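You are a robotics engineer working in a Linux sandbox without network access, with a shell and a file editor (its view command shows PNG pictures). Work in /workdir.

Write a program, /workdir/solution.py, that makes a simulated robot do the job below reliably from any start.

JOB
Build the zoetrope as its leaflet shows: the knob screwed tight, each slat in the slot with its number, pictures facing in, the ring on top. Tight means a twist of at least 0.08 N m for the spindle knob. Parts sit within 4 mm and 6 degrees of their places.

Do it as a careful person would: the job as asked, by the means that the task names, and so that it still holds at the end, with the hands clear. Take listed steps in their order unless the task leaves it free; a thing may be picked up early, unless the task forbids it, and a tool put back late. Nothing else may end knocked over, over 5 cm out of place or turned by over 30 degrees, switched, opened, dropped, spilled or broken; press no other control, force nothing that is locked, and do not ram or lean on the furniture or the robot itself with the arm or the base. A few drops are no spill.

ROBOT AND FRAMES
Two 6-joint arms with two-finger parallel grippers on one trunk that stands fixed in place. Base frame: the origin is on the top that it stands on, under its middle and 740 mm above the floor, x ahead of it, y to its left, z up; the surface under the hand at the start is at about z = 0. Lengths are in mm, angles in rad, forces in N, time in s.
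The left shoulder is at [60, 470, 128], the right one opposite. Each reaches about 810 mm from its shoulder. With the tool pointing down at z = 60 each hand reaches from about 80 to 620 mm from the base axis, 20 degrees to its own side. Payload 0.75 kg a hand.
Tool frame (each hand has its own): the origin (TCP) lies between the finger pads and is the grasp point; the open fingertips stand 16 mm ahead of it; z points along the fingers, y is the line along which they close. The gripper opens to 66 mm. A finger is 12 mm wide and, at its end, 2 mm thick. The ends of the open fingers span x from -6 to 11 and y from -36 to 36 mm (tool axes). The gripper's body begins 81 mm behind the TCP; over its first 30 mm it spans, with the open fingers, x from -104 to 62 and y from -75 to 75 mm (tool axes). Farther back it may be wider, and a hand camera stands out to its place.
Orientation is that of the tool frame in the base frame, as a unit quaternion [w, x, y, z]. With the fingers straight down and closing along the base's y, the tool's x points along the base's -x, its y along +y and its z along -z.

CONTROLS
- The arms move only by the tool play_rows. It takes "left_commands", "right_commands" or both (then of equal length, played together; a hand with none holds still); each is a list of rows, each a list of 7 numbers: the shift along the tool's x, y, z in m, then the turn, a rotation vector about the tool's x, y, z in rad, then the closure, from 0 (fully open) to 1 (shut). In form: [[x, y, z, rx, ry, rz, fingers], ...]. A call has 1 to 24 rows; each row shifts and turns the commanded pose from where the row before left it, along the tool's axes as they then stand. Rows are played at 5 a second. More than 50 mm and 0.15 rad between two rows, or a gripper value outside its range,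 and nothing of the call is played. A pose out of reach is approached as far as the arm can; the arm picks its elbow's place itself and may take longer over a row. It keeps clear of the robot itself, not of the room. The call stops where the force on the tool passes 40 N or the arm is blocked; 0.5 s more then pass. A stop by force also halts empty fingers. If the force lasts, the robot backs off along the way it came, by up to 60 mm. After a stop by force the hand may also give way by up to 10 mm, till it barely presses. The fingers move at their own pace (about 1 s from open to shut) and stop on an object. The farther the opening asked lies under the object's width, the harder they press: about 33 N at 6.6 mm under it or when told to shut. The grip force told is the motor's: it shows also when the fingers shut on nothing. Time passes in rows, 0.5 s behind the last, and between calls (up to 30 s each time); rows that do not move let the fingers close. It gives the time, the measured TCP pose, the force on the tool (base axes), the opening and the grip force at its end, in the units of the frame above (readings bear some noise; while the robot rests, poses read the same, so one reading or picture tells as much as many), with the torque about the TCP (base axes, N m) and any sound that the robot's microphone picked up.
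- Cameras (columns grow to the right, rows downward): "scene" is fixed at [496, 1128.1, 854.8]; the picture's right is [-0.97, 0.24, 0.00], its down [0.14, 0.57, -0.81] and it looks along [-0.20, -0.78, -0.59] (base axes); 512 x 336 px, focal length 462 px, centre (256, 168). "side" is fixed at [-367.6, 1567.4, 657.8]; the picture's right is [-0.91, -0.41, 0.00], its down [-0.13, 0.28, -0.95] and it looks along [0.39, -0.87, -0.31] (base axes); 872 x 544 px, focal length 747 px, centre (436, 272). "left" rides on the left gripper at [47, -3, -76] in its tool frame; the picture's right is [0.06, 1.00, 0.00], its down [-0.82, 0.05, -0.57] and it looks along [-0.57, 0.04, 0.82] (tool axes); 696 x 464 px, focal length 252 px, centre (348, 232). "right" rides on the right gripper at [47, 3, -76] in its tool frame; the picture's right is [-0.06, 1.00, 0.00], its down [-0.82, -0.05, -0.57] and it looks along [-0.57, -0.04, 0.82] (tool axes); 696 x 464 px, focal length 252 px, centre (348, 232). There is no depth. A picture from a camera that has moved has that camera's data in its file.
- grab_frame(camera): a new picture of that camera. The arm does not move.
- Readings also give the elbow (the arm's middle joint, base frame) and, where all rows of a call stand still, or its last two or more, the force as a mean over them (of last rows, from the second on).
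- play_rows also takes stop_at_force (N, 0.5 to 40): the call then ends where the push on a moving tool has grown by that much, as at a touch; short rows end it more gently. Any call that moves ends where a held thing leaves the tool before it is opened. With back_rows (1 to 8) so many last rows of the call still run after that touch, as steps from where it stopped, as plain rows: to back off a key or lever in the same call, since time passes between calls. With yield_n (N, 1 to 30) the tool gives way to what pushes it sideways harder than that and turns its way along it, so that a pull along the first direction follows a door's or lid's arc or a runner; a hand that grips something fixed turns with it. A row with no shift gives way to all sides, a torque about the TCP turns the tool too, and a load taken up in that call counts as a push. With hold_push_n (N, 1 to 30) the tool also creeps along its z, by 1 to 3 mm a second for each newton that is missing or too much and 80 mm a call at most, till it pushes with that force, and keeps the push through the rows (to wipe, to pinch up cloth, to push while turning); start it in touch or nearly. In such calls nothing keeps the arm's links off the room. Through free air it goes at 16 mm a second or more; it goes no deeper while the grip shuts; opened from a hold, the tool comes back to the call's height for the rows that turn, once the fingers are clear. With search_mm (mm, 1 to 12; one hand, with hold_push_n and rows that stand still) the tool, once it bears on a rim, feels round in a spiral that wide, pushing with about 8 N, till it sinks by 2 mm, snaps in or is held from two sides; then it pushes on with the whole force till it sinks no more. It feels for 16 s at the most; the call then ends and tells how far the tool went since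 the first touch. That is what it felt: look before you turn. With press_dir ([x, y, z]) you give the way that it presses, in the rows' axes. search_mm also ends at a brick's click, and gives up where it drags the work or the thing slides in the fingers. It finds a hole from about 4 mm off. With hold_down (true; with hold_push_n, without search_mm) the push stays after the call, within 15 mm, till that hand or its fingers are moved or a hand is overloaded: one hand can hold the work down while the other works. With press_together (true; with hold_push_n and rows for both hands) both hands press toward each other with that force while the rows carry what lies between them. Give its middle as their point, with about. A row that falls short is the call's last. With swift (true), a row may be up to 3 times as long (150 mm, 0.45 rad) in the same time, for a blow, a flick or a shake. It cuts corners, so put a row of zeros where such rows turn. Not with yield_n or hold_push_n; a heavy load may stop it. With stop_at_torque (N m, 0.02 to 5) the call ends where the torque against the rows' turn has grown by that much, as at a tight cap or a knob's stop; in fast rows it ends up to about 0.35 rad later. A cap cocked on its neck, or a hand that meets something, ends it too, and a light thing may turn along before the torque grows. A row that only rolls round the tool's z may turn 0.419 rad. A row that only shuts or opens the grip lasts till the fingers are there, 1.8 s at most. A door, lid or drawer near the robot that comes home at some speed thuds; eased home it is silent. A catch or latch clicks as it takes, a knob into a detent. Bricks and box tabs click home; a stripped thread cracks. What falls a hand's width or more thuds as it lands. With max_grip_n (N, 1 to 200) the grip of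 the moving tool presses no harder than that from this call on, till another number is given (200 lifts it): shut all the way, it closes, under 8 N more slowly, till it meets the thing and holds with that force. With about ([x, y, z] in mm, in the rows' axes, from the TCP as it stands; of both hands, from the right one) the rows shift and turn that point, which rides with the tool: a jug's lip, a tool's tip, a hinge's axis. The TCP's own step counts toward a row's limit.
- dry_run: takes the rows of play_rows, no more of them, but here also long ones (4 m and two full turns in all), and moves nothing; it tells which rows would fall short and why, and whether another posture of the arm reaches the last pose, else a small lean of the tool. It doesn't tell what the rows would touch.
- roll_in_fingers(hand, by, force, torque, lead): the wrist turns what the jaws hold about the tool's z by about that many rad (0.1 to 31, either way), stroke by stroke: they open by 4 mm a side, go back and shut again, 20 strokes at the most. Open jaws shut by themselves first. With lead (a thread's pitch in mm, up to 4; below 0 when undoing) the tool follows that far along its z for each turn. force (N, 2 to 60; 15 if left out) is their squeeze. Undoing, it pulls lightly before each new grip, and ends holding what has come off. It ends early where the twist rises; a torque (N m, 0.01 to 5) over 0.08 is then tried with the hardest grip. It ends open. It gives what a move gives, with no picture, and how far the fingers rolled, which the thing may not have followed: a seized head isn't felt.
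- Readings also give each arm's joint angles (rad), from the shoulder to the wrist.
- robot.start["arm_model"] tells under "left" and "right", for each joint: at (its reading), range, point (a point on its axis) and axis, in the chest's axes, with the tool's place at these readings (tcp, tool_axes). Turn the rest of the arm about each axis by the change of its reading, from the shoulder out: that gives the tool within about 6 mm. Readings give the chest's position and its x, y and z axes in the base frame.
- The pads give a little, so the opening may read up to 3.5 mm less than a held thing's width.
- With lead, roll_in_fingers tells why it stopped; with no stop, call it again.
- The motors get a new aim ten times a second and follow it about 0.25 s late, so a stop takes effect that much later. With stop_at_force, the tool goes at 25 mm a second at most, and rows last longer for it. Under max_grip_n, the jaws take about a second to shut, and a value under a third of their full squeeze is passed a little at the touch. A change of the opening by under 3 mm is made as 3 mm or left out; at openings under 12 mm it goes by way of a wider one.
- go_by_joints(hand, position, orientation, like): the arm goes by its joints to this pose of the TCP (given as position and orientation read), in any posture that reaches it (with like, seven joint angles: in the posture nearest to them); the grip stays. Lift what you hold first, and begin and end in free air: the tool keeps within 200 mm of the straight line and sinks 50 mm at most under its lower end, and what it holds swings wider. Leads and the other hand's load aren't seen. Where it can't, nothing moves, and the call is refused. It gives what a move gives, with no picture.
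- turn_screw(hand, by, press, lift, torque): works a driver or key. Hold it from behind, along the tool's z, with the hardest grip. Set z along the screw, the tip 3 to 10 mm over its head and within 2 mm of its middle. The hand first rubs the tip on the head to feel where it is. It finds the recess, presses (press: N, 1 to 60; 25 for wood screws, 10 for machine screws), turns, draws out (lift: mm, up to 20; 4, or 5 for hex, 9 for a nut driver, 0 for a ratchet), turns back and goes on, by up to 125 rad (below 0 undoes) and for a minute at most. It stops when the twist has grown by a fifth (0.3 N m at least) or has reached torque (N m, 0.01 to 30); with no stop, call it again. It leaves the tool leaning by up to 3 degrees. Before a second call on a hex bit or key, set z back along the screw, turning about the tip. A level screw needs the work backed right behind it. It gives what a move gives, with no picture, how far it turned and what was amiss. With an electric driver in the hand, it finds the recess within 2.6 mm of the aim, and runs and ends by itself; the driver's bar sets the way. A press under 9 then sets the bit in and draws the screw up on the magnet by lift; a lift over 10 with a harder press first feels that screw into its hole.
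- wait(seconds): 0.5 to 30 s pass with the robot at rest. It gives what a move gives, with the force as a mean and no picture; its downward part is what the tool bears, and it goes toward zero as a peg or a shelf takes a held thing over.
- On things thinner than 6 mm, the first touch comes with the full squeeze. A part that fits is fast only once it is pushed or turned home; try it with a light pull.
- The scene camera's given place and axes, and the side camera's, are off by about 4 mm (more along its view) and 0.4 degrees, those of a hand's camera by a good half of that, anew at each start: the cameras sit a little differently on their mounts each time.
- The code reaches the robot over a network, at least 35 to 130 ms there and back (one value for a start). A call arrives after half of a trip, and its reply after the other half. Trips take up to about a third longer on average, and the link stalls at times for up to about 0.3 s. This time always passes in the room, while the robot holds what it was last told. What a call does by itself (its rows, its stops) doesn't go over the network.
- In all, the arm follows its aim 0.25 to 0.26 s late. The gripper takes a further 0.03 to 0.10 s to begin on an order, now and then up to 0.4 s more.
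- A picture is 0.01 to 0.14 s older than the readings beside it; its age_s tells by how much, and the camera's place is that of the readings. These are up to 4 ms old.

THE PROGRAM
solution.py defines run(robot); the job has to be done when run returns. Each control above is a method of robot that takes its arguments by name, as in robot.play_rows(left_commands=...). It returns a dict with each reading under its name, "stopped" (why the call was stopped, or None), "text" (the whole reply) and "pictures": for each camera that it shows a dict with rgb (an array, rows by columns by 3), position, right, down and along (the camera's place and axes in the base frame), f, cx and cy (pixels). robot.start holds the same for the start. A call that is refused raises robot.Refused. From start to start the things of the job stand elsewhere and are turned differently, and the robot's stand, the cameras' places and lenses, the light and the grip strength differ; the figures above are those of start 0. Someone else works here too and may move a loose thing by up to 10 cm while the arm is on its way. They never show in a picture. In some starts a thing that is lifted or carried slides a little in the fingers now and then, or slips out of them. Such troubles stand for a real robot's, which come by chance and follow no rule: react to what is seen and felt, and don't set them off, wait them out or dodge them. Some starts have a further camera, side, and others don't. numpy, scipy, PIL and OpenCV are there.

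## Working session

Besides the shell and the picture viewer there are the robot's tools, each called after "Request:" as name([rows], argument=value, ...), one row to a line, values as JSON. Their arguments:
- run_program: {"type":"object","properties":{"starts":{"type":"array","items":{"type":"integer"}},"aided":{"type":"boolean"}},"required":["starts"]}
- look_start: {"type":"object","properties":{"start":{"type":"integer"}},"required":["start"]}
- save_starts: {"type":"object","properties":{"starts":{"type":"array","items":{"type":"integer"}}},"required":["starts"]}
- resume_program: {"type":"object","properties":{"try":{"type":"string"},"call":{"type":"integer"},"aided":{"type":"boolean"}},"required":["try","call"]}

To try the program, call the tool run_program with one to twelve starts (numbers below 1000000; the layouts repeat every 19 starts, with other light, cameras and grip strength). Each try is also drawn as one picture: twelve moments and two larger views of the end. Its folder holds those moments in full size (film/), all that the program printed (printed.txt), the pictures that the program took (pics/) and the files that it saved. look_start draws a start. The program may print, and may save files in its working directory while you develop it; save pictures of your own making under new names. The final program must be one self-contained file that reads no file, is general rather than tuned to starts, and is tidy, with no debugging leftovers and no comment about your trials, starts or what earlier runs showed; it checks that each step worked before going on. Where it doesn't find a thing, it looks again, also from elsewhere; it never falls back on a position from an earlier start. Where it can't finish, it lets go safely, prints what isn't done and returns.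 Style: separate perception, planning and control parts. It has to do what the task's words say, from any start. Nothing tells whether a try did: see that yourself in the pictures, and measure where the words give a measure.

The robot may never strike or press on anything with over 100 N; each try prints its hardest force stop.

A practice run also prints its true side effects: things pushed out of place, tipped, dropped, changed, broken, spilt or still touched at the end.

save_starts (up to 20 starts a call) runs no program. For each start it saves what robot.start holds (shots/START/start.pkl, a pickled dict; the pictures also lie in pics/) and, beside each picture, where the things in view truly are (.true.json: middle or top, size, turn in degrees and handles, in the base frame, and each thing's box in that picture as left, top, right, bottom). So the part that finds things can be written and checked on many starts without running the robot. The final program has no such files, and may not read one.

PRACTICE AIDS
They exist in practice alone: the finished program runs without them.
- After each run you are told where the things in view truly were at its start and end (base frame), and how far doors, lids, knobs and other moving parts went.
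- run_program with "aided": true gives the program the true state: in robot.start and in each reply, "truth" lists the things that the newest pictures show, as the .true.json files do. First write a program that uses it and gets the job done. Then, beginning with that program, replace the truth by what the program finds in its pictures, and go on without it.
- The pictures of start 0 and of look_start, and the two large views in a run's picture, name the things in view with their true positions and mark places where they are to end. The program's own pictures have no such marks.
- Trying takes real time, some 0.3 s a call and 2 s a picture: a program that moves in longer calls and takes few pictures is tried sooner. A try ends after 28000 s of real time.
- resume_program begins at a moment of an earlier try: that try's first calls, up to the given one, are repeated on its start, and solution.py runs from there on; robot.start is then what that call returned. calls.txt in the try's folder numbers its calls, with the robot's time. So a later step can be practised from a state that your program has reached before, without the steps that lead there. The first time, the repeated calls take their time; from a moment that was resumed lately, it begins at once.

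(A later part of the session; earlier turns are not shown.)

```bash
cd /workdir && cat src/10_geometry* src/20_edges* src/25_shapes*
```

```text
"""Builds the zoetrope: bearing, disc, spacer and knob on the spindle, twelve slats, then the ring.

Lengths are in mm and angles in rad. A pose is a 4 x 4 matrix in the base frame. A twist is a
turn about a pose's own origin (three numbers, base axes) followed by a shift (three numbers).
"""
import copy
import functools
import itertools
import math
from collections import namedtuple

import cv2
import numpy as np
from scipy.optimize import linear_sum_assignment
from scipy.sparse.csgraph import dijkstra
from scipy.spatial import ConvexHull, cKDTree
from scipy.spatial.transform import Rotation

# ======================================================================================
# Geometry
# ======================================================================================

DEG = math.pi / 180
X, Y, Z = np.eye(3)
SIDES = ("left", "right")


class Trouble(Exception):
    """A step that did not work."""


def turn(vector):
    """Rotation matrix of a rotation vector."""
    return cv2.Rodrigues(np.array(vector, float))[0]


def turn_of(matrix):
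    """Rotation vector of a rotation matrix."""
    return Rotation.from_matrix(matrix).as_rotvec()


def unit(vector):
    vector = np.asarray(vector, float)
    return vector / np.maximum(np.linalg.norm(vector, axis=-1, keepdims=True), 1e-12)


def length(vector):
    return float(np.linalg.norm(vector))


def wrapped(angle, period=2 * math.pi):
    return (angle + period / 2) % period - period / 2


def heading(vector):
    return math.atan2(vector[1], vector[0])


def toward(angle):
    return np.array([math.cos(angle), math.sin(angle), 0.0])


def pose(position=(0, 0, 0), axes=None):
    result = np.eye(4)
    result[:3, 3] = position
    if axes is not None:
        result[:3, :3] = axes
    return result


def inverse(frame):
    return pose(-frame[:3, :3].T @ frame[:3, 3], frame[:3, :3].T)


def carry(frame, points):
    """Points given in a frame, expressed in the frame's parent."""
    return np.asarray(points, float) @ frame[:3, :3].T + frame[:3, 3]


def shifted(frame, shift):
    return pose(frame[:3, 3] + shift, frame[:3, :3])


def twisted(frame, twist):
    return pose(frame[:3, 3] + twist[3:], turn(twist[:3]) @ frame[:3, :3])


def twist_between(first, second):
    return np.r_[turn_of(second[:3, :3] @ first[:3, :3].T), second[:3, 3] - first[:3, 3]]


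def turned_about(point, vector):
    """The motion that turns everything about a point."""
    axes = turn(vector)
    return pose(point - axes @ point, axes)


def turn_onto(first, second):
    """The least rotation that takes one direction onto another."""
    axis = np.cross(first, second)
    return turn(unit(axis) * math.atan2(length(axis), float(np.dot(first, second))))


def tilt_of(frame):
    return math.acos(min(1.0, max(-1.0, frame[2, 2])))


def cross_matrix(v):
    return np.array([[0, -v[2], v[1]], [v[2], 0, -v[0]], [-v[1], v[0], 0]])


def tool_axes(yaw, lean=0.0, bank=0.0):
    """Fingers down with the camera looking toward the heading yaw; lean swings the fingers that way."""
    return turn(yaw * Z) @ turn(-lean * Y) @ turn(bank * X) @ np.diag([-1.0, 1.0, -1.0])


def spread(turns, shifts):
    """Covariance of a twist from its standard deviations."""
    return np.diag(np.r_[np.broadcast_to(turns, 3), np.broadcast_to(shifts, 3)] ** 2)


def spread_in(frame, turns, shifts, point):
    """Covariance of a twist at a point, from standard deviations about a frame's origin and along its axes."""
    move = np.block([[np.eye(3), np.zeros((3, 3))], [cross_matrix(frame[:3, 3] - point), np.eye(3)]])
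    move = move @ np.kron(np.eye(2), frame[:3, :3])
    return move @ spread(turns, shifts) @ move.T


class Chain:
    """An arm's six joints, taken from the robot's own model, and the errors that it may have."""

    USED = [0, 1, 3, 4, 5, 6]
    # Joint zeros, sag under gravity, tilts of the axes, shifts of the links, the camera's mount.
    ERRORS = np.r_[np.array([0.8, 0.8, 0.8, 2, 2, 2]) * DEG, np.full(6, 0.25 * DEG), np.full(18, 0.25 * DEG),
                   np.full(3, 2.0), np.full(15, 0.8), np.full(3, 0.25 * DEG), np.full(3, 2.5)]
    MOUNT = slice(48, 54)

    def __init__(self, model, chest):
        at = np.array(model["at"])[self.USED]
        self.limits = np.array(model["range"])[self.USED]
        self.points = carry(chest, np.array(model["point"])[self.USED])
        self.axes = unit(np.array(model["axis"])[self.USED]) @ chest[:3, :3].T
        self.home = chest @ pose(model["tcp"], Rotation.from_matrix(np.array(model["tool_axes"]).T).as_matrix())
        self.home, self.points, self.axes, _ = self.walk(-at)
        self.shoulder = self.points[1]
        upper = self.points[2] - self.shoulder
        self.upper, self.kink = length(upper), math.atan2(upper[0], upper[2])
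        self.fore = length(self.points[4] - self.points[2])
        self.hand = length(self.home[:3, 3] - self.points[4])

    def walk(self, joints, errors=None):
        """The tool's pose, and each joint's point, axis and link rotation."""
        frame, points, axes, links = np.eye(4), [], [], []
        for j in range(6):
            links.append(frame[:3, :3])
            if errors is not None:
                slip = turned_about(self.points[j], errors[12 + 3 * j:15 + 3 * j])
                frame = frame @ shifted(slip, errors[30 + 3 * j:33 + 3 * j])
            points.append(carry(frame, self.points[j]))
            axes.append(frame[:3, :3] @ self.axes[j])
            frame = frame @ turned_about(self.points[j], self.axes[j] * joints[j])
        return frame @ self.home, np.array(points), np.array(axes), links

    def forward(self, joints):
        return self.walk(joints)[0]

    def jacobian(self, joints, point):
        """Twist at a point per unit of each joint."""
        _, points, axes, _ = self.walk(joints)
        return np.r_[axes.T, np.cross(axes, point - points).T]

    def levers(self, joints):
        """The tool's ideal pose, and roughly how hard gravity pulls at each joint."""
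        ideal, points, axes, _ = self.walk(joints)
        arms = points - ideal[:3, 3]
        return ideal, (arms[:, 0] * axes[:, 1] - arms[:, 1] * axes[:, 0]) / np.array([500, 500, 500, 200, 200, 200])

    def distortion(self, joints, errors):
        """The motion from the tool's read pose to its true one."""
        ideal, lever = self.levers(joints)
        return self.walk(joints + errors[:6] + errors[6:12] * lever, errors)[0] @ inverse(ideal)

    def distortion_slopes(self, joints, errors):
        """The twist of that motion, at the origin, per unit of each error."""
        lever = self.levers(joints)[1]
        _, points, axes, links = self.walk(joints + errors[:6] + errors[6:12] * lever, errors)
        screws = np.r_[axes.T, np.cross(points, axes).T]
        tilts = [np.r_[link, cross_matrix(point) @ link] for link, point in zip(links, points)]
        shifts = [np.r_[np.zeros((3, 3)), link] for link in links]
        return np.hstack([screws, screws * lever] + tilts + shifts + [np.zeros((6, 6))])

    def elbow_swing(self, joints):
        """How far the upper arm's end stands out to the side of its shoulder."""
        return self.upper * math.sin(joints[1]) * math.sin(joints[0]) * np.sign(self.shoulder[1] * self.axes[0, 2])

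    def solve(self, tool, margin=0.0):
        """Joint angles for a pose with the elbow up, or None where a joint is within margin of its end."""
        wrist = tool[:3, 3] - self.hand * tool[:3, 2] - self.shoulder
        cosine = (wrist @ wrist - self.upper ** 2 - self.fore ** 2) / (2 * self.upper * self.fore)
        if abs(cosine) > 1 or math.acos(cosine) < 2 * margin:
            return None
        bend, yaw = math.acos(cosine), heading(wrist)
        lift = math.atan2(math.hypot(*wrist[:2]), wrist[2]) - self.kink
        lift -= math.atan2(self.fore * math.sin(bend), self.upper + self.fore * cosine)
        rest = (turn(yaw * Z) @ turn((lift + bend + self.kink) * Y)).T @ tool[:3, :3] @ self.home[:3, :3].T
        joints = np.array([yaw, lift, bend + self.kink, math.atan2(rest[1, 2], rest[0, 2]),
                           math.acos(min(1.0, rest[2, 2])), math.atan2(rest[2, 1], -rest[2, 0])])
        joints[[0, 3, 5]] *= np.sign(self.axes[[0, 3, 5], 2])
        if (joints < self.limits[:, 0] + margin).any() or (joints > self.limits[:, 1] - margin).any():
            return None
        return joints


# ======================================================================================
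# Perception: pictures, and fitting a part's outline to their edges
# ======================================================================================

CAMERA = {"left": pose((47.05, -3, -76), turn((-0.4905, -0.4618, 1.4590))),
          "right": pose((47.05, 3, -76), turn((-0.4688, -0.4971, 1.5748)))}

# Colour weights whose sum rises across an edge, from the inside of a thing to its outside.
ANY_STEP = np.zeros(3)
OUT_OF_DARK = np.full(3, 1 / 3)
OUT_OF_GREEN = np.array([1.0, -0.5, 0.0])
OUT_OF_RED = np.array([-0.25, 0.7, 0.0])
OUT_OF_BRASS = np.array([0.0, -0.25, 0.8])
OUT_OF_WOOD = np.array([-0.7, 0.0, 0.5])
OUT_OF_WHITE = np.array([0.0, -0.2, -0.6])

# For hue (degrees), saturation and value: where a colour begins, is full, is still full and ends.
ALL_HUES = (-62, -61, 301, 302)
TINTS = {"green": ((70, 90, 165, 185), (0.12, 0.24, 2, 3), (0.05, 0.12, 0.5, 0.65)),
         "red": ((-25, -12, 15, 23), (0.35, 0.5, 2, 3), (0.1, 0.2, 2, 3)),
         "brass": ((30, 37, 58, 70), (0.45, 0.65, 2, 3), (0.15, 0.3, 2, 3)),
         "wood": ((15, 25, 62, 75), (0.12, 0.24, 0.6, 0.7), (0.3, 0.45, 2, 3)),
         "white": (ALL_HUES, (-2, -1, 0.14, 0.26), (0.3, 1.0, 2, 3)),
         "dark": (ALL_HUES, (-2, -1, 2, 3), (-2, -1, 0.15, 0.6))}

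Outline = namedtuple("Outline", "points tangents outward contrast weight")
Fit = namedtuple("Fit", "pose information gradient share count")


def edge(points, tangents, outward, contrast, weight=1.0, keep=slice(None)):
    count = len(points)
    parts = [np.broadcast_to(part, (count, 3)) for part in (points, tangents, outward, contrast)]
    return Outline(*(part[keep] for part in parts + [np.full(count, weight)]))


def line_edge(first, second, outward, contrast, count, weight=1.0, inset=0.12):
    first, second = np.asarray(first, float), np.asarray(second, float)
    points = first + np.linspace(inset, 1 - inset, count)[:, None] * (second - first)
    return edge(points, unit(second - first), outward, contrast, weight)


def rim(count):
    angles = np.arange(count) * 2 * math.pi / count
    return np.c_[np.cos(angles), np.sin(angles), np.zeros(count)]


def circle_edge(radius, height, contrast, count, weight=1.0, eye=None, half=0):
    """A circle round the z axis; half is 1 for the part whose wall faces the eye and -1 for the rest."""
    radial = rim(count)
    keep = half * (radial @ eye - radius) > 0.08 * length(eye[:2]) if half else slice(None)
    return edge(radial * radius + height * Z, np.cross(Z, radial), radial, contrast, weight, keep)


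def flank_edges(radius, low, high, contrast, count, eye, weight=1.0):
    """The two lines along which a cylinder's wall turns away from the eye."""
    if length(eye[:2]) < 2 * radius:
        return []
    swing = math.acos(radius / length(eye[:2]))
    radials = [toward(heading(eye) + sign * swing) for sign in (1, -1)]
    return [line_edge(radius * r + low * Z, radius * r + high * Z, r, contrast, count, weight) for r in radials]


def joined(edges):
    return Outline(*(np.concatenate(parts) for parts in zip(*edges)))


def placed(outline, frame):
    axes = frame[:3, :3].T
    return outline._replace(points=carry(frame, outline.points), tangents=outline.tangents @ axes,
                            outward=outline.outward @ axes)


class View:
    """One picture with its camera's pose, and a mask of what is known to be hidden in it."""

    def __init__(self, picture, camera):
        self.rgb = picture["rgb"].astype(np.float32)
        self.tints = {}
        self.focal = picture["f"]
        self.centre = np.array([picture["cx"], picture["cy"]]) - 0.5
        self.camera = camera
        self.hidden = np.zeros(self.rgb.shape[:2], np.uint8)

    @property
    def eye(self):
        return self.camera[:3, 3]

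    def project(self, points):
        local = (np.asarray(points, float) - self.eye) @ self.camera[:3, :3]
        return local[..., :2] / np.maximum(local[..., 2:], 1.0) * self.focal + self.centre

    def rays(self, pixels):
        flat = (np.asarray(pixels, float) - self.centre) / self.focal
        return np.concatenate([flat, np.ones(flat.shape[:-1] + (1,))], -1) @ self.camera[:3, :3].T

    def at_height(self, pixels, height):
        rays = self.rays(pixels)
        return self.eye + rays * (height - self.eye[2]) / np.minimum(rays[..., 2:], -1e-3)

    def sample(self, pixels, image=None):
        pixels = np.asarray(pixels, np.float32)
        return cv2.remap(self.rgb if image is None else image, pixels[..., 0], pixels[..., 1], cv2.INTER_CUBIC,
                         borderMode=cv2.BORDER_REPLICATE)

    def shows(self, pixels, border=4):
        rows, columns = self.hidden.shape
        inside = ((pixels > border) & (pixels < (columns - 1 - border, rows - 1 - border))).all(-1)
        spots = np.clip(np.round(pixels), 0, (columns - 1, rows - 1)).astype(int)
        return inside & (self.hidden[spots[..., 1], spots[..., 0]] == 0)

    def without(self, hulls, border=2):
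        """The same view with the pictures of some convex bodies marked as hidden."""
        view = copy.copy(self)
        view.hidden = self.hidden.copy()
        for corners in hulls:
            if ((corners - self.eye) @ self.camera[:3, 2]).max() > 5:
                hull = cv2.convexHull(np.round(np.clip(self.project(corners), -8000, 8000)).astype(np.int32))
                cv2.fillConvexPoly(view.hidden, hull, 1)
                cv2.polylines(view.hidden, [hull], True, 1, 2 * border)
        return view

    def tint(self, name):
        """How much each pixel is of this colour, from 0 to 1."""
        if name not in self.tints:
            hsv = cv2.cvtColor(cv2.GaussianBlur(self.rgb, (0, 0), 0.7) / 255, cv2.COLOR_RGB2HSV)
            hsv[..., 0] = (hsv[..., 0] + 60) % 360 - 60
            self.tints[name] = np.prod([np.interp(hsv[..., i], knees, (0, 1, 1, 0))
                                        for i, knees in enumerate(TINTS[name])], 0).astype(np.float32)
        return self.tints[name]

    def steps(self, pixels, normals, contrast, reach):
        """How far along its normal the best edge lies from each pixel, and how strong it is."""
        offsets = np.arange(-reach - 1.0, reach + 1.01, 0.5)
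        profile = self.sample(pixels[:, None] + offsets[None, :, None] * normals[:, None])
        change, offsets = profile[:, 2:] - profile[:, :-2], offsets[1:-1]
        strength = np.where(contrast.any(1)[:, None], np.einsum("nsc,nc->ns", change, contrast),
                            np.linalg.norm(change, axis=2) / 2)
        before, peak, after = strength[:, :-2], strength[:, 1:-1], strength[:, 2:]
        nearness = np.exp(-0.5 * (offsets[1:-1] / reach) ** 2)
        score = np.where((peak >= before) & (peak >= after), peak, 0)
        best = np.arange(len(pixels)), (score * nearness).argmax(1)
        bend = np.minimum(before[best] - 2 * peak[best] + after[best], -1e-6)
        return offsets[1:-1][best[1]] + np.clip(0.25 * (before[best] - after[best]) / bend, -0.5, 0.5), score[best]


def edge_terms(view, outline, origin, reach, floor=5.0):
    """For a placed outline: each visible point's gap to the picture's edge, its slope by a twist, its weight."""
    outline = Outline(*(part[view.shows(view.project(outline.points))] for part in outline))
    if not len(outline.points):
        return np.zeros(0), np.zeros((0, 6)), np.zeros(0)
    pixels = view.project(outline.points)
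    along = unit(view.project(outline.points + 0.1 * outline.tangents) - pixels)
    normals = np.c_[-along[:, 1], along[:, 0]]
    normals *= np.where(((view.project(outline.points + 0.1 * outline.outward) - pixels) * normals).sum(1) < 0,
                        -1, 1)[:, None]
    gaps, strength = view.steps(pixels, normals, outline.contrast, reach)
    by_shift = np.stack([((view.project(outline.points + 0.01 * axis) - pixels) * normals).sum(1) * 100
                         for axis in (X, Y, Z)], 1)
    slopes = np.c_[np.cross(outline.points - origin, by_shift), by_shift]
    return gaps, slopes, outline.weight * np.clip(strength / floor - 1, 0, 1)


def fit_outline(views, shape, start, covariance, reaches=(3, 2, 1.5, 1.5), guess=None):
    """The pose near start at which shape(eye) lies best on the edges in the views."""
    prior, current = np.linalg.inv(covariance), start if guess is None else guess
    for reach in reaches:
        terms = [edge_terms(view, placed(shape(carry(inverse(current), view.eye)), current), current[:3, 3], reach)
                 for view in views]
        gaps, slopes, weights = (np.concatenate(parts) for parts in zip(*terms))
        away, step = twist_between(start, current), np.zeros(6)
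        for scale in (reach, reach / 2, reach / 3, reach / 4):
            robust = weights / (1 + ((gaps - slopes @ step) / scale) ** 2) ** 2 / max(0.45, reach / 5) ** 2
            information = slopes.T @ (slopes * robust[:, None])
            step = np.linalg.solve(information + prior, slopes.T @ (robust * gaps) - prior @ away)
        current = twisted(current, step)
    misfit = gaps - slopes @ step
    good = int(((np.abs(misfit) < 0.8) & (weights > 0)).sum())
    return Fit(current, information, slopes.T @ (robust * misfit), good / max(len(gaps), 1), good)


def best_fit(views, shape, start, covariance, guesses, reaches=(3, 2, 1.5, 1.5)):
    """The fit that explains the most edge, of those begun at these guesses; nearness to start breaks ties."""
    def merit(fit):
        away = twist_between(start, fit.pose)
        return fit.share * fit.count ** 0.25 - 0.004 * away @ np.linalg.solve(covariance, away)

    return max((fit_outline(views, shape, start, covariance, reaches, guess) for guess in guesses), key=merit)


def fit_points(view, points, pixels, start, covariance):
    """The pose near start at which a thing's points show at these pixels."""
    prior, current = np.linalg.inv(covariance), start
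    for scale in (100, 30, 10, 3, 2, 2):
        world = carry(current, points)
        seen = view.project(world)
        by_shift = np.stack([(view.project(world + 0.01 * axis) - seen) * 100 for axis in (X, Y, Z)], 2)
        slopes = np.concatenate([np.cross((world - current[:3, 3])[:, None], by_shift), by_shift], 2).reshape(-1, 6)
        weights = np.repeat(1 / (1 + ((pixels - seen) ** 2).sum(1) / scale ** 2), 2)
        pull = slopes.T @ (weights * (pixels - seen).ravel()) - prior @ twist_between(start, current)
        current = twisted(current, np.linalg.solve(slopes.T @ (slopes * weights[:, None]) + prior, pull))
    return current


def blobs(mask, least, most=10 ** 6):
    """The pixels (column, row) of each connected patch of a mask."""
    count, labels, stats, _ = cv2.connectedComponentsWithStats(mask.astype(np.uint8))
    for label in range(1, count):
        left, top, width, height, area = stats[label]
        if least <= area <= most:
            yield np.argwhere(labels[top:top + height, left:left + width] == label)[:, ::-1] + (left, top)


# ======================================================================================
# Perception: the parts and their outlines, each in its own frame (z up its axis from its underside)
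# ======================================================================================

FOOT_RADIUS, FOOT_RIM, COLLAR_RADIUS, COLLAR_TOP = 61.6, 9.7, 12.4, 36.0
SPINDLE_RADIUS, SPINDLE_TOP = 3.87, 95.0
DISC_RADIUS, RIM_INNER, RIM_TOP, HUB_RADIUS, HUB_TOP, BORE = 78.0, 60.15, 16.0, 11.85, 26.0, 4.3
SLOT_RADIUS, SLOT_LENGTH, SLOT_WIDTH = 68.15, 30.8, 3.5
SLAT_THICKNESS, SLAT_WIDTH, SLAT_HEIGHT, SLOT_DEPTH = 3.0, 30.0, 85.0, 11.5
RING_RADIUS, RING_INNER, RING_HEIGHT = 77.8, 60.9, 16.0
RACK_PITCH, RACK_BAR, BOARD_TOP = 54.0, 21.0, 9.0
BOARD_NEAR, BOARD_FAR, BOARD_HALF = -255.0, 25.0, 165.0     # from the middle of its row of slats
LEAFLET_HALF, LEAFLET_LEAN, LEAFLET_DEPTH, LEAFLET_HEIGHT = 210.0, 134.0, 193.0, 265.0
FINGER_TIP, PAD_MIDDLE, FULL_GAP = 16.0, 3.5, 66.0
NUMBERS = range(1, 13)
SEATS = {"foot": 0.0, "bearing": COLLAR_TOP, "disc": 48.0, "spacer": 74.0, "knob": 86.5, "ring": 125.0}
RACK_PLACES = [pose((0, (i - 2.5) * RACK_PITCH, BOARD_TOP)) for i in range(6)]

Tube = namedtuple("Tube", "radius height bore tint contrast")
TUBES = {"bearing": Tube(13.0, 12.0, BORE, "brass", OUT_OF_BRASS),
         "spacer": Tube(9.5, 12.0, BORE, "white", OUT_OF_WHITE),
         "knob": Tube(13.3, 17.0, 0.0, "red", OUT_OF_RED)}


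def finger_outline(gap):
    edges = []
    for mirror in (np.array([1, 1, 1]), np.array([1, -1, 1])):
        for first, second, outward, count in (((12.9, 10.8, -4), (9, 1.6, 16), (1, 0.3, 0.3), 12),
                                              ((9, 0, 16), (-0.96, 0, 16), (0, -1, 0.3), 8),
                                              ((-0.96, 0, 16), (-7.87, 1.8, -4), (-0.3, -1, 0), 12)):
            ends = [(np.array(end) + Y * gap / 2) * mirror for end in (first, second)]
            edges.append(line_edge(*ends, np.array(outward) * mirror, OUT_OF_DARK, count, inset=0.15))
    return joined(edges)


def finger_hulls(gap):
    """Two convex bodies for each finger that together cover its picture."""
    tip = [(9, 0, 16), (9, 1.6, 16), (-1, 0, 16), (-20, 4, -40), (20, 4, -40), (20, 27, -40), (-20, 27, -40)]
    root = [(24, 2, -42), (24, 30, -42), (-20, 2, -42), (20, 2, -66), (20, 30, -66), (-20, 2, -66)]
    return [(np.array(body) + Y * gap / 2) * (1, sign, 1) for sign in (1, -1) for body in (tip, root)]


def foot_base_outline(eye):
    return joined([circle_edge(FOOT_RADIUS, 0, OUT_OF_GREEN, 120, 0.5, eye, 1),
                   circle_edge(FOOT_RADIUS, FOOT_RIM, OUT_OF_GREEN, 120, 1.0, eye, -1)])


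def spindle_outline(eye, bare_from):
    return joined(flank_edges(SPINDLE_RADIUS, bare_from + 3, SPINDLE_TOP - 8, ANY_STEP, 14, eye, 0.5)
                  + [circle_edge(SPINDLE_RADIUS - 1, SPINDLE_TOP, ANY_STEP, 12, 0.2, eye, -1)])


def foot_outline(eye):
    return joined([foot_base_outline(eye), spindle_outline(eye, COLLAR_TOP),
                   circle_edge(COLLAR_RADIUS, COLLAR_TOP, ANY_STEP, 32, 0.7, eye, 1)])


def slot_frame(number):
    """A slot's mouth in the disc's frame (slot 12 lies along x): x outward, z up."""
    angle = -number * math.pi / 6
    return pose(SLOT_RADIUS * toward(angle) + RIM_TOP * Z, turn(angle * Z))


def slot_outline(number):
    half_x, half_y = X * SLOT_WIDTH / 2, Y * SLOT_LENGTH / 2
    edges = [line_edge(s * half_x - half_y, s * half_x + half_y, s * X, OUT_OF_DARK, 6) for s in (1, -1)]
    edges += [line_edge(s * half_y - half_x, s * half_y + half_x, s * Y, OUT_OF_DARK, 2, inset=0.4) for s in (1, -1)]
    return placed(joined(edges), slot_frame(number))


SLOT_OUTLINES = {number: slot_outline(number) for number in NUMBERS}


def disc_outline(eye, slots=NUMBERS, bare_hub=True):
    edges = [SLOT_OUTLINES[number] for number in slots]
    edges += [circle_edge(DISC_RADIUS, RIM_TOP, ANY_STEP, 144, 0.25), circle_edge(RIM_INNER, RIM_TOP, ANY_STEP, 120, 0.2)]
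    if bare_hub:
        edges += [circle_edge(BORE, HUB_TOP, OUT_OF_DARK, 16), circle_edge(HUB_RADIUS, HUB_TOP, ANY_STEP, 24, 0.5)]
    else:
        edges.append(circle_edge(DISC_RADIUS, 0, ANY_STEP, 144, 0.2, eye, 1))
    return joined(edges)


def tube_outline(eye, tube):
    """A short cylinder seen from anywhere, with a bore unless that is 0."""
    radius, height, bore, _, contrast = tube
    radial = rim(48)
    wall = (radial @ eye - radius) / length(eye)
    edges = flank_edges(radius, 0, height, contrast, 5, eye)
    for level, normal in ((0, -Z), (height, Z)):
        face = (eye - level * Z) @ normal > 0
        circle = (radial * radius + level * Z, np.cross(Z, radial))
        if face:
            edges.append(edge(*circle, radial, contrast, 1.0, wall < -0.03))
            if bore:
                edges.append(edge(*circle, radial, ANY_STEP, 0.5, wall > 0.15))
                edges.append(circle_edge(bore, level, OUT_OF_DARK, 16))
        else:
            edges.append(edge(*circle, normal, contrast, 0.5, wall > 0.1))
    return joined(edges)


def ring_outline(eye):
    return joined([circle_edge(RING_RADIUS, RING_HEIGHT, OUT_OF_RED, 144, 1.0, eye, -1),
                   circle_edge(RING_RADIUS, 0, OUT_OF_RED, 144, 0.3, eye, 1),
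                   circle_edge(RING_INNER, RING_HEIGHT, ANY_STEP, 120, 0.5)])


def slat_outline(eye, low=0.0, high=SLAT_HEIGHT):
    """The silhouette of a slat between two heights; its picture faces along -x."""
    half = np.array([SLAT_THICKNESS, SLAT_WIDTH, SLAT_HEIGHT]) / 2
    eye, edges = eye - half[2] * Z, []
    for along, (first, second) in enumerate(((1, 2), (0, 2), (0, 1))):
        for one, other in itertools.product((-1, 1), repeat=2):
            if (one * eye[first] > half[first]) != (other * eye[second] > half[second]):
                outward = one * np.eye(3)[first] + other * np.eye(3)[second]
                middle, reach = outward * half + half[2] * Z, np.eye(3)[along] * half
                edges.append(line_edge(middle - reach, middle + reach, outward, OUT_OF_DARK, (3, 10, 24)[along],
                                       inset=(0.3, 0.08, 0.02)[along]))
    outline = joined(edges)
    return Outline(*(part[np.abs(outline.points[:, 2] - (low + high) / 2) < (high - low) / 2 + 0.01] for part in outline))


def rack_outline(eye):
    return joined([placed(slat_outline(eye - place[:3, 3], RACK_BAR - BOARD_TOP + 2), place) for place in RACK_PLACES])


def drum(radius, low, high, count=16):
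    return np.r_[rim(count) * radius + low * Z, rim(count) * radius + high * Z]


def box(xs, ys, zs):
    return np.array(list(itertools.product(xs, ys, zs)), float)


def bodies(name):
    """The corners of convex bodies that together make up a thing; a number stands for that slat."""
    if name in TUBES:
        return [drum(TUBES[name].radius, 0, TUBES[name].height)]
    if name == "foot":
        return [drum(FOOT_RADIUS, 0, FOOT_RIM + 2), drum(COLLAR_RADIUS, 0, COLLAR_TOP, 8),
                drum(SPINDLE_RADIUS, 0, SPINDLE_TOP, 6)]
    if name == "disc":
        return [drum(DISC_RADIUS, 0, RIM_TOP, 24), drum(HUB_RADIUS, 0, HUB_TOP, 8)]
    if name == "ring":
        wall = box((RING_INNER, RING_RADIUS + 1), (-13, 13), (0, RING_HEIGHT))
        return [wall @ turn(step * 20 * DEG * Z) for step in range(18)]
    if name == "leaflet":
        return [np.array([(x, y, z) for y in (-LEAFLET_HALF, LEAFLET_HALF)
                          for x, z in ((0, 0), (LEAFLET_LEAN, LEAFLET_HEIGHT), (LEAFLET_DEPTH, 0))])]
    return [box((-SLAT_THICKNESS / 2, SLAT_THICKNESS / 2), (-SLAT_WIDTH / 2, SLAT_WIDTH / 2), (0, SLAT_HEIGHT))]


def board_outline(eye):
    """The near edge and the sides of a board's top."""
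    corners = [(x, y, BOARD_TOP) for x, y in ((0, -BOARD_HALF), (BOARD_NEAR, -BOARD_HALF),
                                              (BOARD_NEAR, BOARD_HALF), (0, BOARD_HALF))]
    return joined([line_edge(first, second, outward, OUT_OF_WOOD, 40, 0.3, 0.02)
                   for first, second, outward in zip(corners, corners[1:], (-Y, -X, Y))])
```

```bash
cd /workdir && cat src/30_find* src/35_read* src/40_filter* src/45_scene*
```

```text
# ======================================================================================
# Perception: finding the parts in a picture
# ======================================================================================

def slot_marks(view, height):
    """Dark dashes of a slot's size: their middles, their crosswise directions and their pixels."""
    grey = cv2.GaussianBlur(view.rgb.mean(2), (0, 0), 0.7)
    ground = cv2.morphologyEx(grey, cv2.MORPH_CLOSE, np.ones((17, 17), np.uint8))
    marks = []
    for darkness in (0.5, 0.62, 0.75):
        for pixels in blobs((grey < darkness * ground) & (ground > 70) & (view.hidden == 0), 12, 2500):
            flat = view.at_height(pixels, height)[:, :2]
            variances, directions = np.linalg.eigh(np.cov(flat.T))
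            width, span = np.sqrt(12 * np.abs(variances))
            if 22 < span < 40 and width < 8 and all(length(flat.mean(0) - mark[0]) > 6 for mark in marks):
                marks.append((flat.mean(0), directions[:, 0], pixels.mean(0)))
    return marks


def spot_disc(view, height):
    """A rough pose of the disc, up to a twelfth of a turn, with its slots' middles and their pixels."""
    marks = slot_marks(view, height + RIM_TOP)
    if len(marks) < 5:
        return None
    votes = np.array([middle + sign * SLOT_RADIUS * across for middle, across, _ in marks for sign in (1, -1)])
    near = np.linalg.norm(votes[:, None] - votes[None], axis=2) < 18
    agreed = np.nonzero(near[near.sum(1).argmax()])[0]
    if len(agreed) < 5:
        return None
    centre = votes[agreed].mean(0)
    angles = np.array([heading(marks[vote // 2][0] - centre) for vote in agreed])
    yaw = np.angle(np.exp(12j * angles).mean()) / 12
    points = np.array([slot_frame(-round((angle - yaw) / (30 * DEG)))[:3, 3] for angle in angles])
    return pose((*centre, height), turn(yaw * Z)), points, np.array([marks[vote // 2][2] for vote in agreed])


def tint_at(view, tint, points):
    """The tint at some points, and whether they are in sight."""
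    pixels = view.project(points)
    seen = view.shows(pixels, 1)
    spots = np.round(pixels * seen[..., None]).astype(int)
    return view.tint(tint)[spots[..., 1], spots[..., 0]] * seen, seen


def mean_tint(views, tint, points, frames, unseen):
    """For each of a thing's possible frames, the mean tint at its points; near unseen where few are in sight."""
    world = (np.asarray(points) @ frames[:, :3, :3].swapaxes(1, 2) + frames[:, None, :3, 3]).astype(np.float32)
    values, seen = (np.sum(part, (0, 2)) for part in zip(*(tint_at(view, tint, world) for view in views)))
    doubt = 0.25 * len(points)
    return (values + doubt * unseen) / (seen + doubt)


def frames_round(frame, xs, ys, yaws=(0.0,)):
    """A grid of frames, shifted and turned level from one."""
    shifts = np.array([(x, y, 0) for x in xs for y in ys])
    frames = np.array([np.tile(pose(frame[:3, 3], turn(yaw * Z) @ frame[:3, :3]), (len(shifts), 1, 1)) for yaw in yaws])
    frames[..., :3, 3] += shifts
    return frames.reshape(-1, 4, 4)


def scan(views, tint, inside, outside, frames, step, yaw_step=0.0):
    """The frame, refined between the given ones, at which a tint best fills a thing and stops at its border."""
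    for scale in (0.4, 0.15, 0):
        scores = mean_tint(views, tint, inside, frames, 0.0) - mean_tint(views, tint, outside, frames, 0.5)
        best, steps = frames[scores.argmax()], scale * np.arange(-3, 4)
        frames = frames_round(best, step * steps, step * steps, np.unique(yaw_step * steps))
    return best, float(scores.max())


def table_grid(height, step):
    return frames_round(pose(height * Z), np.arange(0, 720, step), np.arange(-620, 620, step))


def spot_foot(views):
    inside = np.r_[rim(12) * 50, rim(6) * 30] + FOOT_RIM * Z
    frame, score = scan(views, "green", inside, rim(16) * 78, table_grid(0, 14), 14)
    return frame if score > 0.3 else None


def spot_ring(views):
    outside = np.r_[rim(12) * 98, rim(8) * 42] + RING_HEIGHT / 2 * Z
    frame, score = scan(views, "red", rim(24) * 69 + RING_HEIGHT * Z, outside, table_grid(BOARD_TOP, 10), 10)
    return frame if score > 0.45 else None


def spot_board(views, sign):
    """The frame of the board to the left (sign 1) or right, at the middle of its row of slats."""
    def border(inset):
        half, near = BOARD_HALF - inset, BOARD_NEAR + inset
        return np.array([(near, y, BOARD_TOP) for y in np.linspace(-150, 150, 10)]
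                        + [(x, y, BOARD_TOP) for x in np.linspace(-240, 0, 8) for y in (-half, half)])

    frames = frames_round(pose(), np.arange(300, 620, 10), sign * np.arange(120, 480, 10), np.arange(-16, 17, 4) * DEG)
    frame, score = scan(views, "wood", np.r_[border(5), border(14)], np.r_[border(-5), border(-14)], frames, 10, 4 * DEG)
    return frame if score > 0.35 else None


def leaflet_points(across, up):
    """Points of the leaflet's front, in a frame at the middle of its lower edge; up runs from 0 to 1."""
    return np.array([(rise * LEAFLET_LEAN, y, rise * LEAFLET_HEIGHT) for y in across for rise in up])


def spot_leaflet(views):
    def border(inset):
        half = LEAFLET_HALF - inset
        return np.r_[leaflet_points(np.linspace(-190, 190, 12), [inset / LEAFLET_HEIGHT]),
                     leaflet_points((-half, half), np.linspace(0.05, 0.9, 7))]

    frames = frames_round(pose(), np.arange(380, 700, 10), np.arange(-200, 200, 10), np.arange(-12, 13, 4) * DEG)
    frame, score = scan(views, "white", border(9), border(-9), frames, 10, 4 * DEG)
    return frame if score > 0.1 else None


def spot_tubes(views, tube, floor, cell=2.0):
    """Places where a lone patch of a small part's colour and size shows, or its bore; the likeliest first."""
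    def neighbours(image, distance):
        steps = np.round(rim(10)[:, :2] * distance / cell).astype(int)
        return np.sort([np.roll(image, step, (0, 1)) for step in steps], 0)

    ground = np.stack(np.meshgrid(np.arange(-60, 760, cell), np.arange(-660, 660, cell), 0, indexing="ij"), -1)[:, :, 0]
    ground[..., 2] = floor(ground) + tube.height
    size, totals, weights = round(1.5 * tube.radius / cell) | 1, 0, 0.3
    for view in views:
        tint, seen = (image.astype(np.float32) for image in tint_at(view, tube.tint, ground))
        seen = cv2.blur(seen, (size, size))
        inner = cv2.blur(tint, (size, size)) / np.maximum(seen, 0.6)
        score = np.maximum(inner - neighbours(inner, 2 * tube.radius + 10)[-2], 0)
        if tube.bore:
            face = neighbours(tint, (tube.radius + tube.bore) / 2)[1]
            score += 2 * np.maximum(face - np.maximum(tint, neighbours(tint, tube.radius + 5)[6]), 0) * (seen > 0.9)
        weight = seen * np.minimum(1, (300 / np.linalg.norm(ground - view.eye, axis=2)) ** 3)
        totals += weight * cv2.GaussianBlur(cv2.dilate(score.astype(np.float32), np.ones((5, 5))), (0, 0), 1)
        weights += weight
    scores, places = totals / weights, []
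    while scores.max() > 0.08 and len(places) < 8:
        best = np.unravel_index(scores.argmax(), scores.shape)
        places.append((ground[best] - tube.height * Z, float(scores[best])))
        scores[np.linalg.norm(ground - ground[best], axis=2) < 25] = 0
    return places


def slat_tips(view, frame):
    """The corners that end the edge-on picture of a slat in the hand, and their pixels."""
    near = np.sign(carry(inverse(frame), view.eye)[1]) * SLAT_WIDTH / 2
    corners = np.array([(0, near, 0), (0, -near, SLAT_HEIGHT)])
    expected, found = view.project(carry(frame, corners)), []
    along, across = np.meshgrid(np.arange(-26, 26.1, 0.5), np.arange(-12, 12.1, 0.5))
    for corner, pixel, way in zip(corners, expected, unit(expected - expected[::-1])):
        pixels = pixel + along[..., None] * way + across[..., None] * (-way[1], way[0])
        light = cv2.blur(np.log(np.maximum(view.sample(pixels).mean(2), 0) + 20), (5, 5))
        step = np.roll(light, -4, 1) - np.roll(light, 4, 1)
        aside = round(SLAT_THICKNESS * view.focal / length(carry(frame, corner) - view.eye) + 4)
        score = np.minimum(np.roll(step, 2, 0), np.roll(step, -2, 0))
        score -= np.maximum(0, np.maximum(np.roll(step, aside, 0), np.roll(step, -aside, 0)))
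        score *= (np.abs(along) < 23) * np.exp(-(along / 25) ** 2 - (across / 3.5) ** 2)
        if score.max() > 0.05:
            peak = np.maximum(score - 0.7 * score.max(), 0) * (np.abs(along - along.flat[score.argmax()]) < 3)
            found.append(np.r_[corner, np.tensordot(peak, pixels) / peak.sum()])
    return np.hsplit(np.reshape(found, (-1, 5)), [3])


def table_cast(view):
    """The factors that give the grey table its usual colour in this picture, or None where little of it shows."""
    ground = box(np.arange(0, 700, 12), np.arange(-500, 500, 12), [0])
    pixels = view.project(ground)
    pixels = np.round(pixels[view.shows(pixels) & (np.linalg.norm(ground - view.eye, axis=1) < 600)]).astype(int)
    seen = view.rgb[pixels[:, 1], pixels[:, 0]]
    grey = seen[(seen.min(1) > 0.72 * seen.max(1)) & (seen.max(1) > 60) & (seen.max(1) < 245)]
    return np.median((0.96, 1, 0.96) * grey[:, 1:2] / grey, 0) if len(grey) > 200 else None


def jogged(frame, step):
    """A frame and its level neighbours."""
    return [shifted(frame, shift) for shift in np.r_[[0 * Z], rim(6) * step]]


def tube_colour(view, tube, frame):
    """How much more a small part's tint shows on its upper side than round it."""
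    lying = tilt_of(frame) > 45 * DEG
    if lying:
        inside = carry(frame, Z * np.linspace(0.2, 0.8, 4)[:, None] * tube.height) + tube.radius * unit(Z - frame[:3, 2] * frame[2, 2])
    else:
        inside = carry(frame, rim(12) * (tube.radius + tube.bore) / 2 + tube.height * Z)
    outside = carry(frame, tube.height / 2 * Z) + rim(16) * (tube.radius + 9)
    (inner, inner_seen), (outer, outer_seen) = tint_at(view, tube.tint, inside), tint_at(view, tube.tint, outside)
    return np.median(inner[inner_seen]) - np.median(outer[outer_seen]) if inner_seen.any() and outer_seen.any() else 0


def fit_tube(view, tube, place):
    """How well a small part that stands or lies near a place on the floor explains the picture, and its frame."""
    starts = [(pose(place), spread(0.7 * DEG, (5, 5, 0.4)), 4)]
    for yaw in np.arange(0, 180, 30) * DEG:
        frame = pose(place + tube.radius * Z, turn(yaw * Z) @ turn(math.pi / 2 * Y)) @ pose(-tube.height / 2 * Z)
        starts.append((frame, spread(np.array([0.7, 0.7, 15]) * DEG, (5, 5, 0.4)), 5))
    fits = [best_fit([view], lambda eye: tube_outline(eye, tube), start, covariance, jogged(start, step), (5, 3, 2, 1.5))
            for start, covariance, step in starts]
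    return max(((fit.share * min(1, fit.count / 20) * min(1, tube_colour(view, tube, fit.pose) / 0.12), fit.pose)
                for fit in fits), key=lambda option: option[0])


# ======================================================================================
# Perception: reading the numbers on the slats and on the disc's dial
# ======================================================================================

# Pen strokes of the digits; each point is two hex figures, 0 to 8 across and 0 to 12 upward.
STROKES = ("4c 2b 19 06 13 21 40 61 73 86 79 6b 4c", "1a 4c 40,10 80", "19 2b 4c 6b 79 67 23 00 80",
           "0b 1c 4c 7b 79 57 46 65 83 61 40 21 02", "60 6c 03 83", "7c 0c 17 48 77 84 71 40 11 02",
           "6b 4c 1b 08 13 31 40 61 84 67 48 05", "0c 8c 45 30",
           "46 27 0a 1c 4c 7c 89 67 46 15 03 11 40 71 83 75 46", "11 40 61 84 89 6b 4c 1b 08 25 44 87")
DIAL_RADIUS, DIAL_FLOOR, DIAL_TYPE = 45.5, 7.0, 11.0
SLAT_NUMBER_HEIGHT, SLAT_TYPE = 69.0, 15.5


def number_image(number):
    """A number in ink on blank paper, 28 pixels tall on a sheet of 36 by 48."""
    image, figures = np.zeros((144, 192), np.float32), str(number)
    for place, figure in enumerate(figures):
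        for stroke in STROKES[int(figure)].split(","):
            points = np.array([(int(x, 16) - 4, 6 - int(y, 16)) for x, y in stroke.split()])
            points = points * (8.3 - 0.8 * len(figures), 8) + (96 + 76 * (place - (len(figures) - 1) / 2), 72)
            cv2.polylines(image, [points.astype(np.int32)], False, 1, 17)
    return cv2.GaussianBlur(cv2.resize(image, (48, 36), interpolation=cv2.INTER_AREA), (0, 0), 1.3)


NUMBER_IMAGES = {number: number_image(number) for number in NUMBERS}


def likeness(view, middle, right, up, height, numbers):
    """How well print of this height at this place matches each number; zeros where it is out of sight."""
    columns, rows = np.meshgrid(np.arange(-27.5, 28), np.arange(-22.5, 23))
    pixels = view.project(middle + (columns[..., None] * right - rows[..., None] * up) * height / 28)
    if view.shows(pixels).mean() < 0.9:
        return np.zeros(len(numbers))
    ink = -view.sample(pixels).mean(2)
    return np.array([cv2.matchTemplate(ink, NUMBER_IMAGES[n], cv2.TM_CCOEFF_NORMED).max() for n in numbers])


def read_slat(view, slat):
    """How well a slat's face matches each of the twelve numbers."""
    middle = carry(slat, (-SLAT_THICKNESS / 2, 0, SLAT_NUMBER_HEIGHT))
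    return likeness(view, middle, -slat[:3, 1], slat[:3, 2], SLAT_TYPE, NUMBERS)


def read_dial(view, disc):
    """The disc's frame turned by whole slots till its numbers match, or None where the reading is unsure."""
    frames = [disc @ pose(axes=turn(step * 30 * DEG * Z)) for step in range(12)]
    scores = np.array([sum(max(0.0, likeness(view, carry(frame, DIAL_RADIUS * toward(-n * 30 * DEG) + DIAL_FLOOR * Z),
                                             -frame[:3, 1], frame[:3, 0], DIAL_TYPE, [n])[0] - 0.4) for n in NUMBERS)
                       for frame in frames])
    second, best = np.sort(scores)[-2:]
    return frames[scores.argmax()] if best > 1.5 * second + 0.4 else None


# ======================================================================================
# Perception: calibrating the arms against the things that their cameras see
# ======================================================================================

class Calibration:
    """A Kalman filter over both arms' errors and the poses of the landmarks (the foot and the disc)."""

    PICTURE_NOISE = spread(0.06 * DEG, 0.15)

    def __init__(self, chains):
        self.chains = chains
        size = len(Chain.ERRORS)
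        self.block = {"left": slice(0, size), "right": slice(size, 2 * size),
                      "foot": slice(2 * size, 2 * size + 6), "disc": slice(2 * size + 6, 2 * size + 12)}
        self.errors = {side: np.zeros(size) for side in SIDES}
        self.landmarks, self.misfit = {}, 0.0
        self.covariance = np.diag(np.r_[Chain.ERRORS, Chain.ERRORS, np.ones(12)] ** 2)

    def mount(self, side):
        """The camera's pose in its tool's frame."""
        return twisted(CAMERA[side], self.errors[side][Chain.MOUNT])

    def true_tool(self, side, joints, read):
        return self.chains[side].distortion(joints, self.errors[side]) @ read

    def joints_for(self, side, tool, margin=0.0):
        """The joint readings at which the tool truly is at this pose, or None."""
        chain, read = self.chains[side], tool
        for _ in range(3):
            joints = chain.solve(read)
            if joints is None:
                return None
            read = inverse(chain.distortion(joints, self.errors[side])) @ tool
        return chain.solve(read, margin)

    def refresh(self, view):
        """Gives a hand's view the poses that follow from the present estimate."""
        view.tool = self.true_tool(view.side, view.joints, view.read)
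        view.camera = view.tool @ self.mount(view.side)
        return view

    def set_landmark(self, name, frame, covariance):
        block = self.block[name]
        self.landmarks[name] = frame
        self.covariance[block, :] = self.covariance[:, block] = 0
        self.covariance[block, block] = covariance

    def loosen(self, name, covariance):
        self.covariance[self.block[name], self.block[name]] += covariance

    def distrust(self, side):
        self.covariance[self.block[side], self.block[side]] += np.diag(Chain.ERRORS ** 2) / 4

    def sensitivity(self, view, point, name=None):
        """How the apparent pose of a thing at this point changes with the state, and the picture's own noise."""
        def moved_to_point(origin):
            return np.block([[np.eye(3), np.zeros((3, 3))], [cross_matrix(origin - point), np.eye(3)]])

        arm = self.chains[view.side].distortion_slopes(view.joints, self.errors[view.side])
        arm = moved_to_point(np.zeros(3)) @ arm
        from_eye = moved_to_point(view.eye)
        arm[:, Chain.MOUNT] = from_eye @ np.kron(np.eye(2), view.tool[:3, :3])
        slopes = np.zeros((6, len(self.covariance)))
        slopes[:, self.block[view.side]] = -arm
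        if name:
            slopes[:, self.block[name]] = np.eye(6)
        return slopes, from_eye @ self.PICTURE_NOISE @ from_eye.T

    def doubt(self, view, point, name=None):
        """Covariance of the pose at which a thing appears in a view."""
        slopes, noise = self.sensitivity(view, point, name)
        return slopes @ self.covariance @ slopes.T + noise

    def observe(self, view, name, fit):
        """Learns from a landmark's fit. False where it disagrees too much with what is known."""
        slopes, noise = self.sensitivity(view, fit.pose[:3, 3], name)
        noise = noise + 0.002 * slopes @ self.covariance @ slopes.T
        return self.update(fit, twist_between(self.landmarks[name], fit.pose), slopes, noise)

    def observe_fingers(self, side, fit):
        """Learns the mount from a fit of the fingers, made in the tool's frame."""
        slopes = np.zeros((6, len(self.covariance)))
        slopes[:, self.block[side]][:, Chain.MOUNT] = -np.block(
            [[np.eye(3), np.zeros((3, 3))], [cross_matrix(self.mount(side)[:3, 3]), np.eye(3)]])
        return self.update(fit, twist_between(np.eye(4), fit.pose), slopes, spread(1 * DEG, 0.3))

    def update(self, fit, surprise, slopes, noise):
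        values, vectors = np.linalg.eigh(fit.information)
        known = values > 1e-6
        root = (vectors[:, known] * np.sqrt(values[known])).T
        surprise = root @ surprise + vectors[:, known].T @ fit.gradient / np.sqrt(values[known])
        slopes = root @ slopes
        variance = slopes @ self.covariance @ slopes.T + root @ noise @ root.T + np.eye(len(root))
        self.misfit = float(surprise @ np.linalg.solve(variance, surprise))
        if self.misfit > 60:
            return False
        gain = np.linalg.solve(variance * max(1.0, self.misfit / 15), slopes @ self.covariance).T
        change = gain @ surprise
        self.covariance = self.covariance - gain @ slopes @ self.covariance
        self.covariance = (self.covariance + self.covariance.T) / 2
        for side in SIDES:
            self.errors[side] = self.errors[side] + change[self.block[side]]
        for name, frame in self.landmarks.items():
            self.landmarks[name] = twisted(frame, change[self.block[name]])
        return True


# ======================================================================================
# Perception: what is known of the table
# ======================================================================================

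class Scene:
    """Where each thing is, and how far the zoetrope is built. Slats go by their numbers."""

    def __init__(self, calibration):
        self.landmarks = calibration.landmarks
        self.places = {}            # things that lie or stand loose
        self.hints = {}             # where a thing that is not yet found may be
        self.boards = {}
        self.mounted = ["foot"]     # in the order of building

    @property
    def base(self):
        """The landmark that tells where the spindle is."""
        return "disc" if "disc" in self.mounted else "foot"

    @property
    def axis(self):
        return self.landmarks[self.base][:3, 3] * (1, 1, 0)

    def seat(self, name):
        """Where a part belongs."""
        if name in NUMBERS:
            return self.landmarks["disc"] @ slot_frame(name) @ pose(-SLOT_DEPTH * Z)
        return pose(self.axis + SEATS[name] * Z)

    def frame(self, name):
        """Where a thing is, or None."""
        if name in self.mounted and name != self.base:
            return self.seat(name)
        return self.landmarks.get(name, self.places.get(name))

    def forget(self, name):
        """Drops a loose thing's place, keeping it as a hint."""
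        frame = self.landmarks.pop(name, self.places.pop(name, None))
        if frame is not None:
            self.hints[name] = [frame[:3, 3]]

    def things(self, but=()):
        frames = {name: self.frame(name) for name in [*self.mounted, *self.landmarks, *self.places] if name not in but}
        return {name: frame for name, frame in frames.items() if frame is not None}

    def hulls(self, but=()):
        return [carry(frame, body) for name, frame in self.things(but).items() for body in bodies(name)]

    def floor(self, points, skirt=0.0):
        """The height of the table or board under some points; skirt widens the boards."""
        height = np.zeros(np.shape(points)[:-1])
        for board in self.boards.values():
            x, y, _ = np.moveaxis(carry(inverse(board), points), -1, 0)
            over = (x > BOARD_NEAR - skirt) & (x < BOARD_FAR + skirt) & (np.abs(y) < BOARD_HALF + skirt)
            height = np.maximum(height, BOARD_TOP * over)
        return height

    def shape(self, name):
        """The outline that a thing shows as the building stands."""
        if name in TUBES:
            return lambda eye: tube_outline(eye, TUBES[name])
        if name == "foot" and "bearing" in self.mounted:
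            return lambda eye: joined([foot_base_outline(eye), spindle_outline(eye, SEATS["disc"])])
        if name == "disc":
            slots = [number for number in NUMBERS if number not in self.mounted]
            return lambda eye: disc_outline(eye, slots, name not in self.mounted)
        return {"foot": foot_outline, "ring": ring_outline}.get(name, lambda eye: slat_outline(eye, 14))
```

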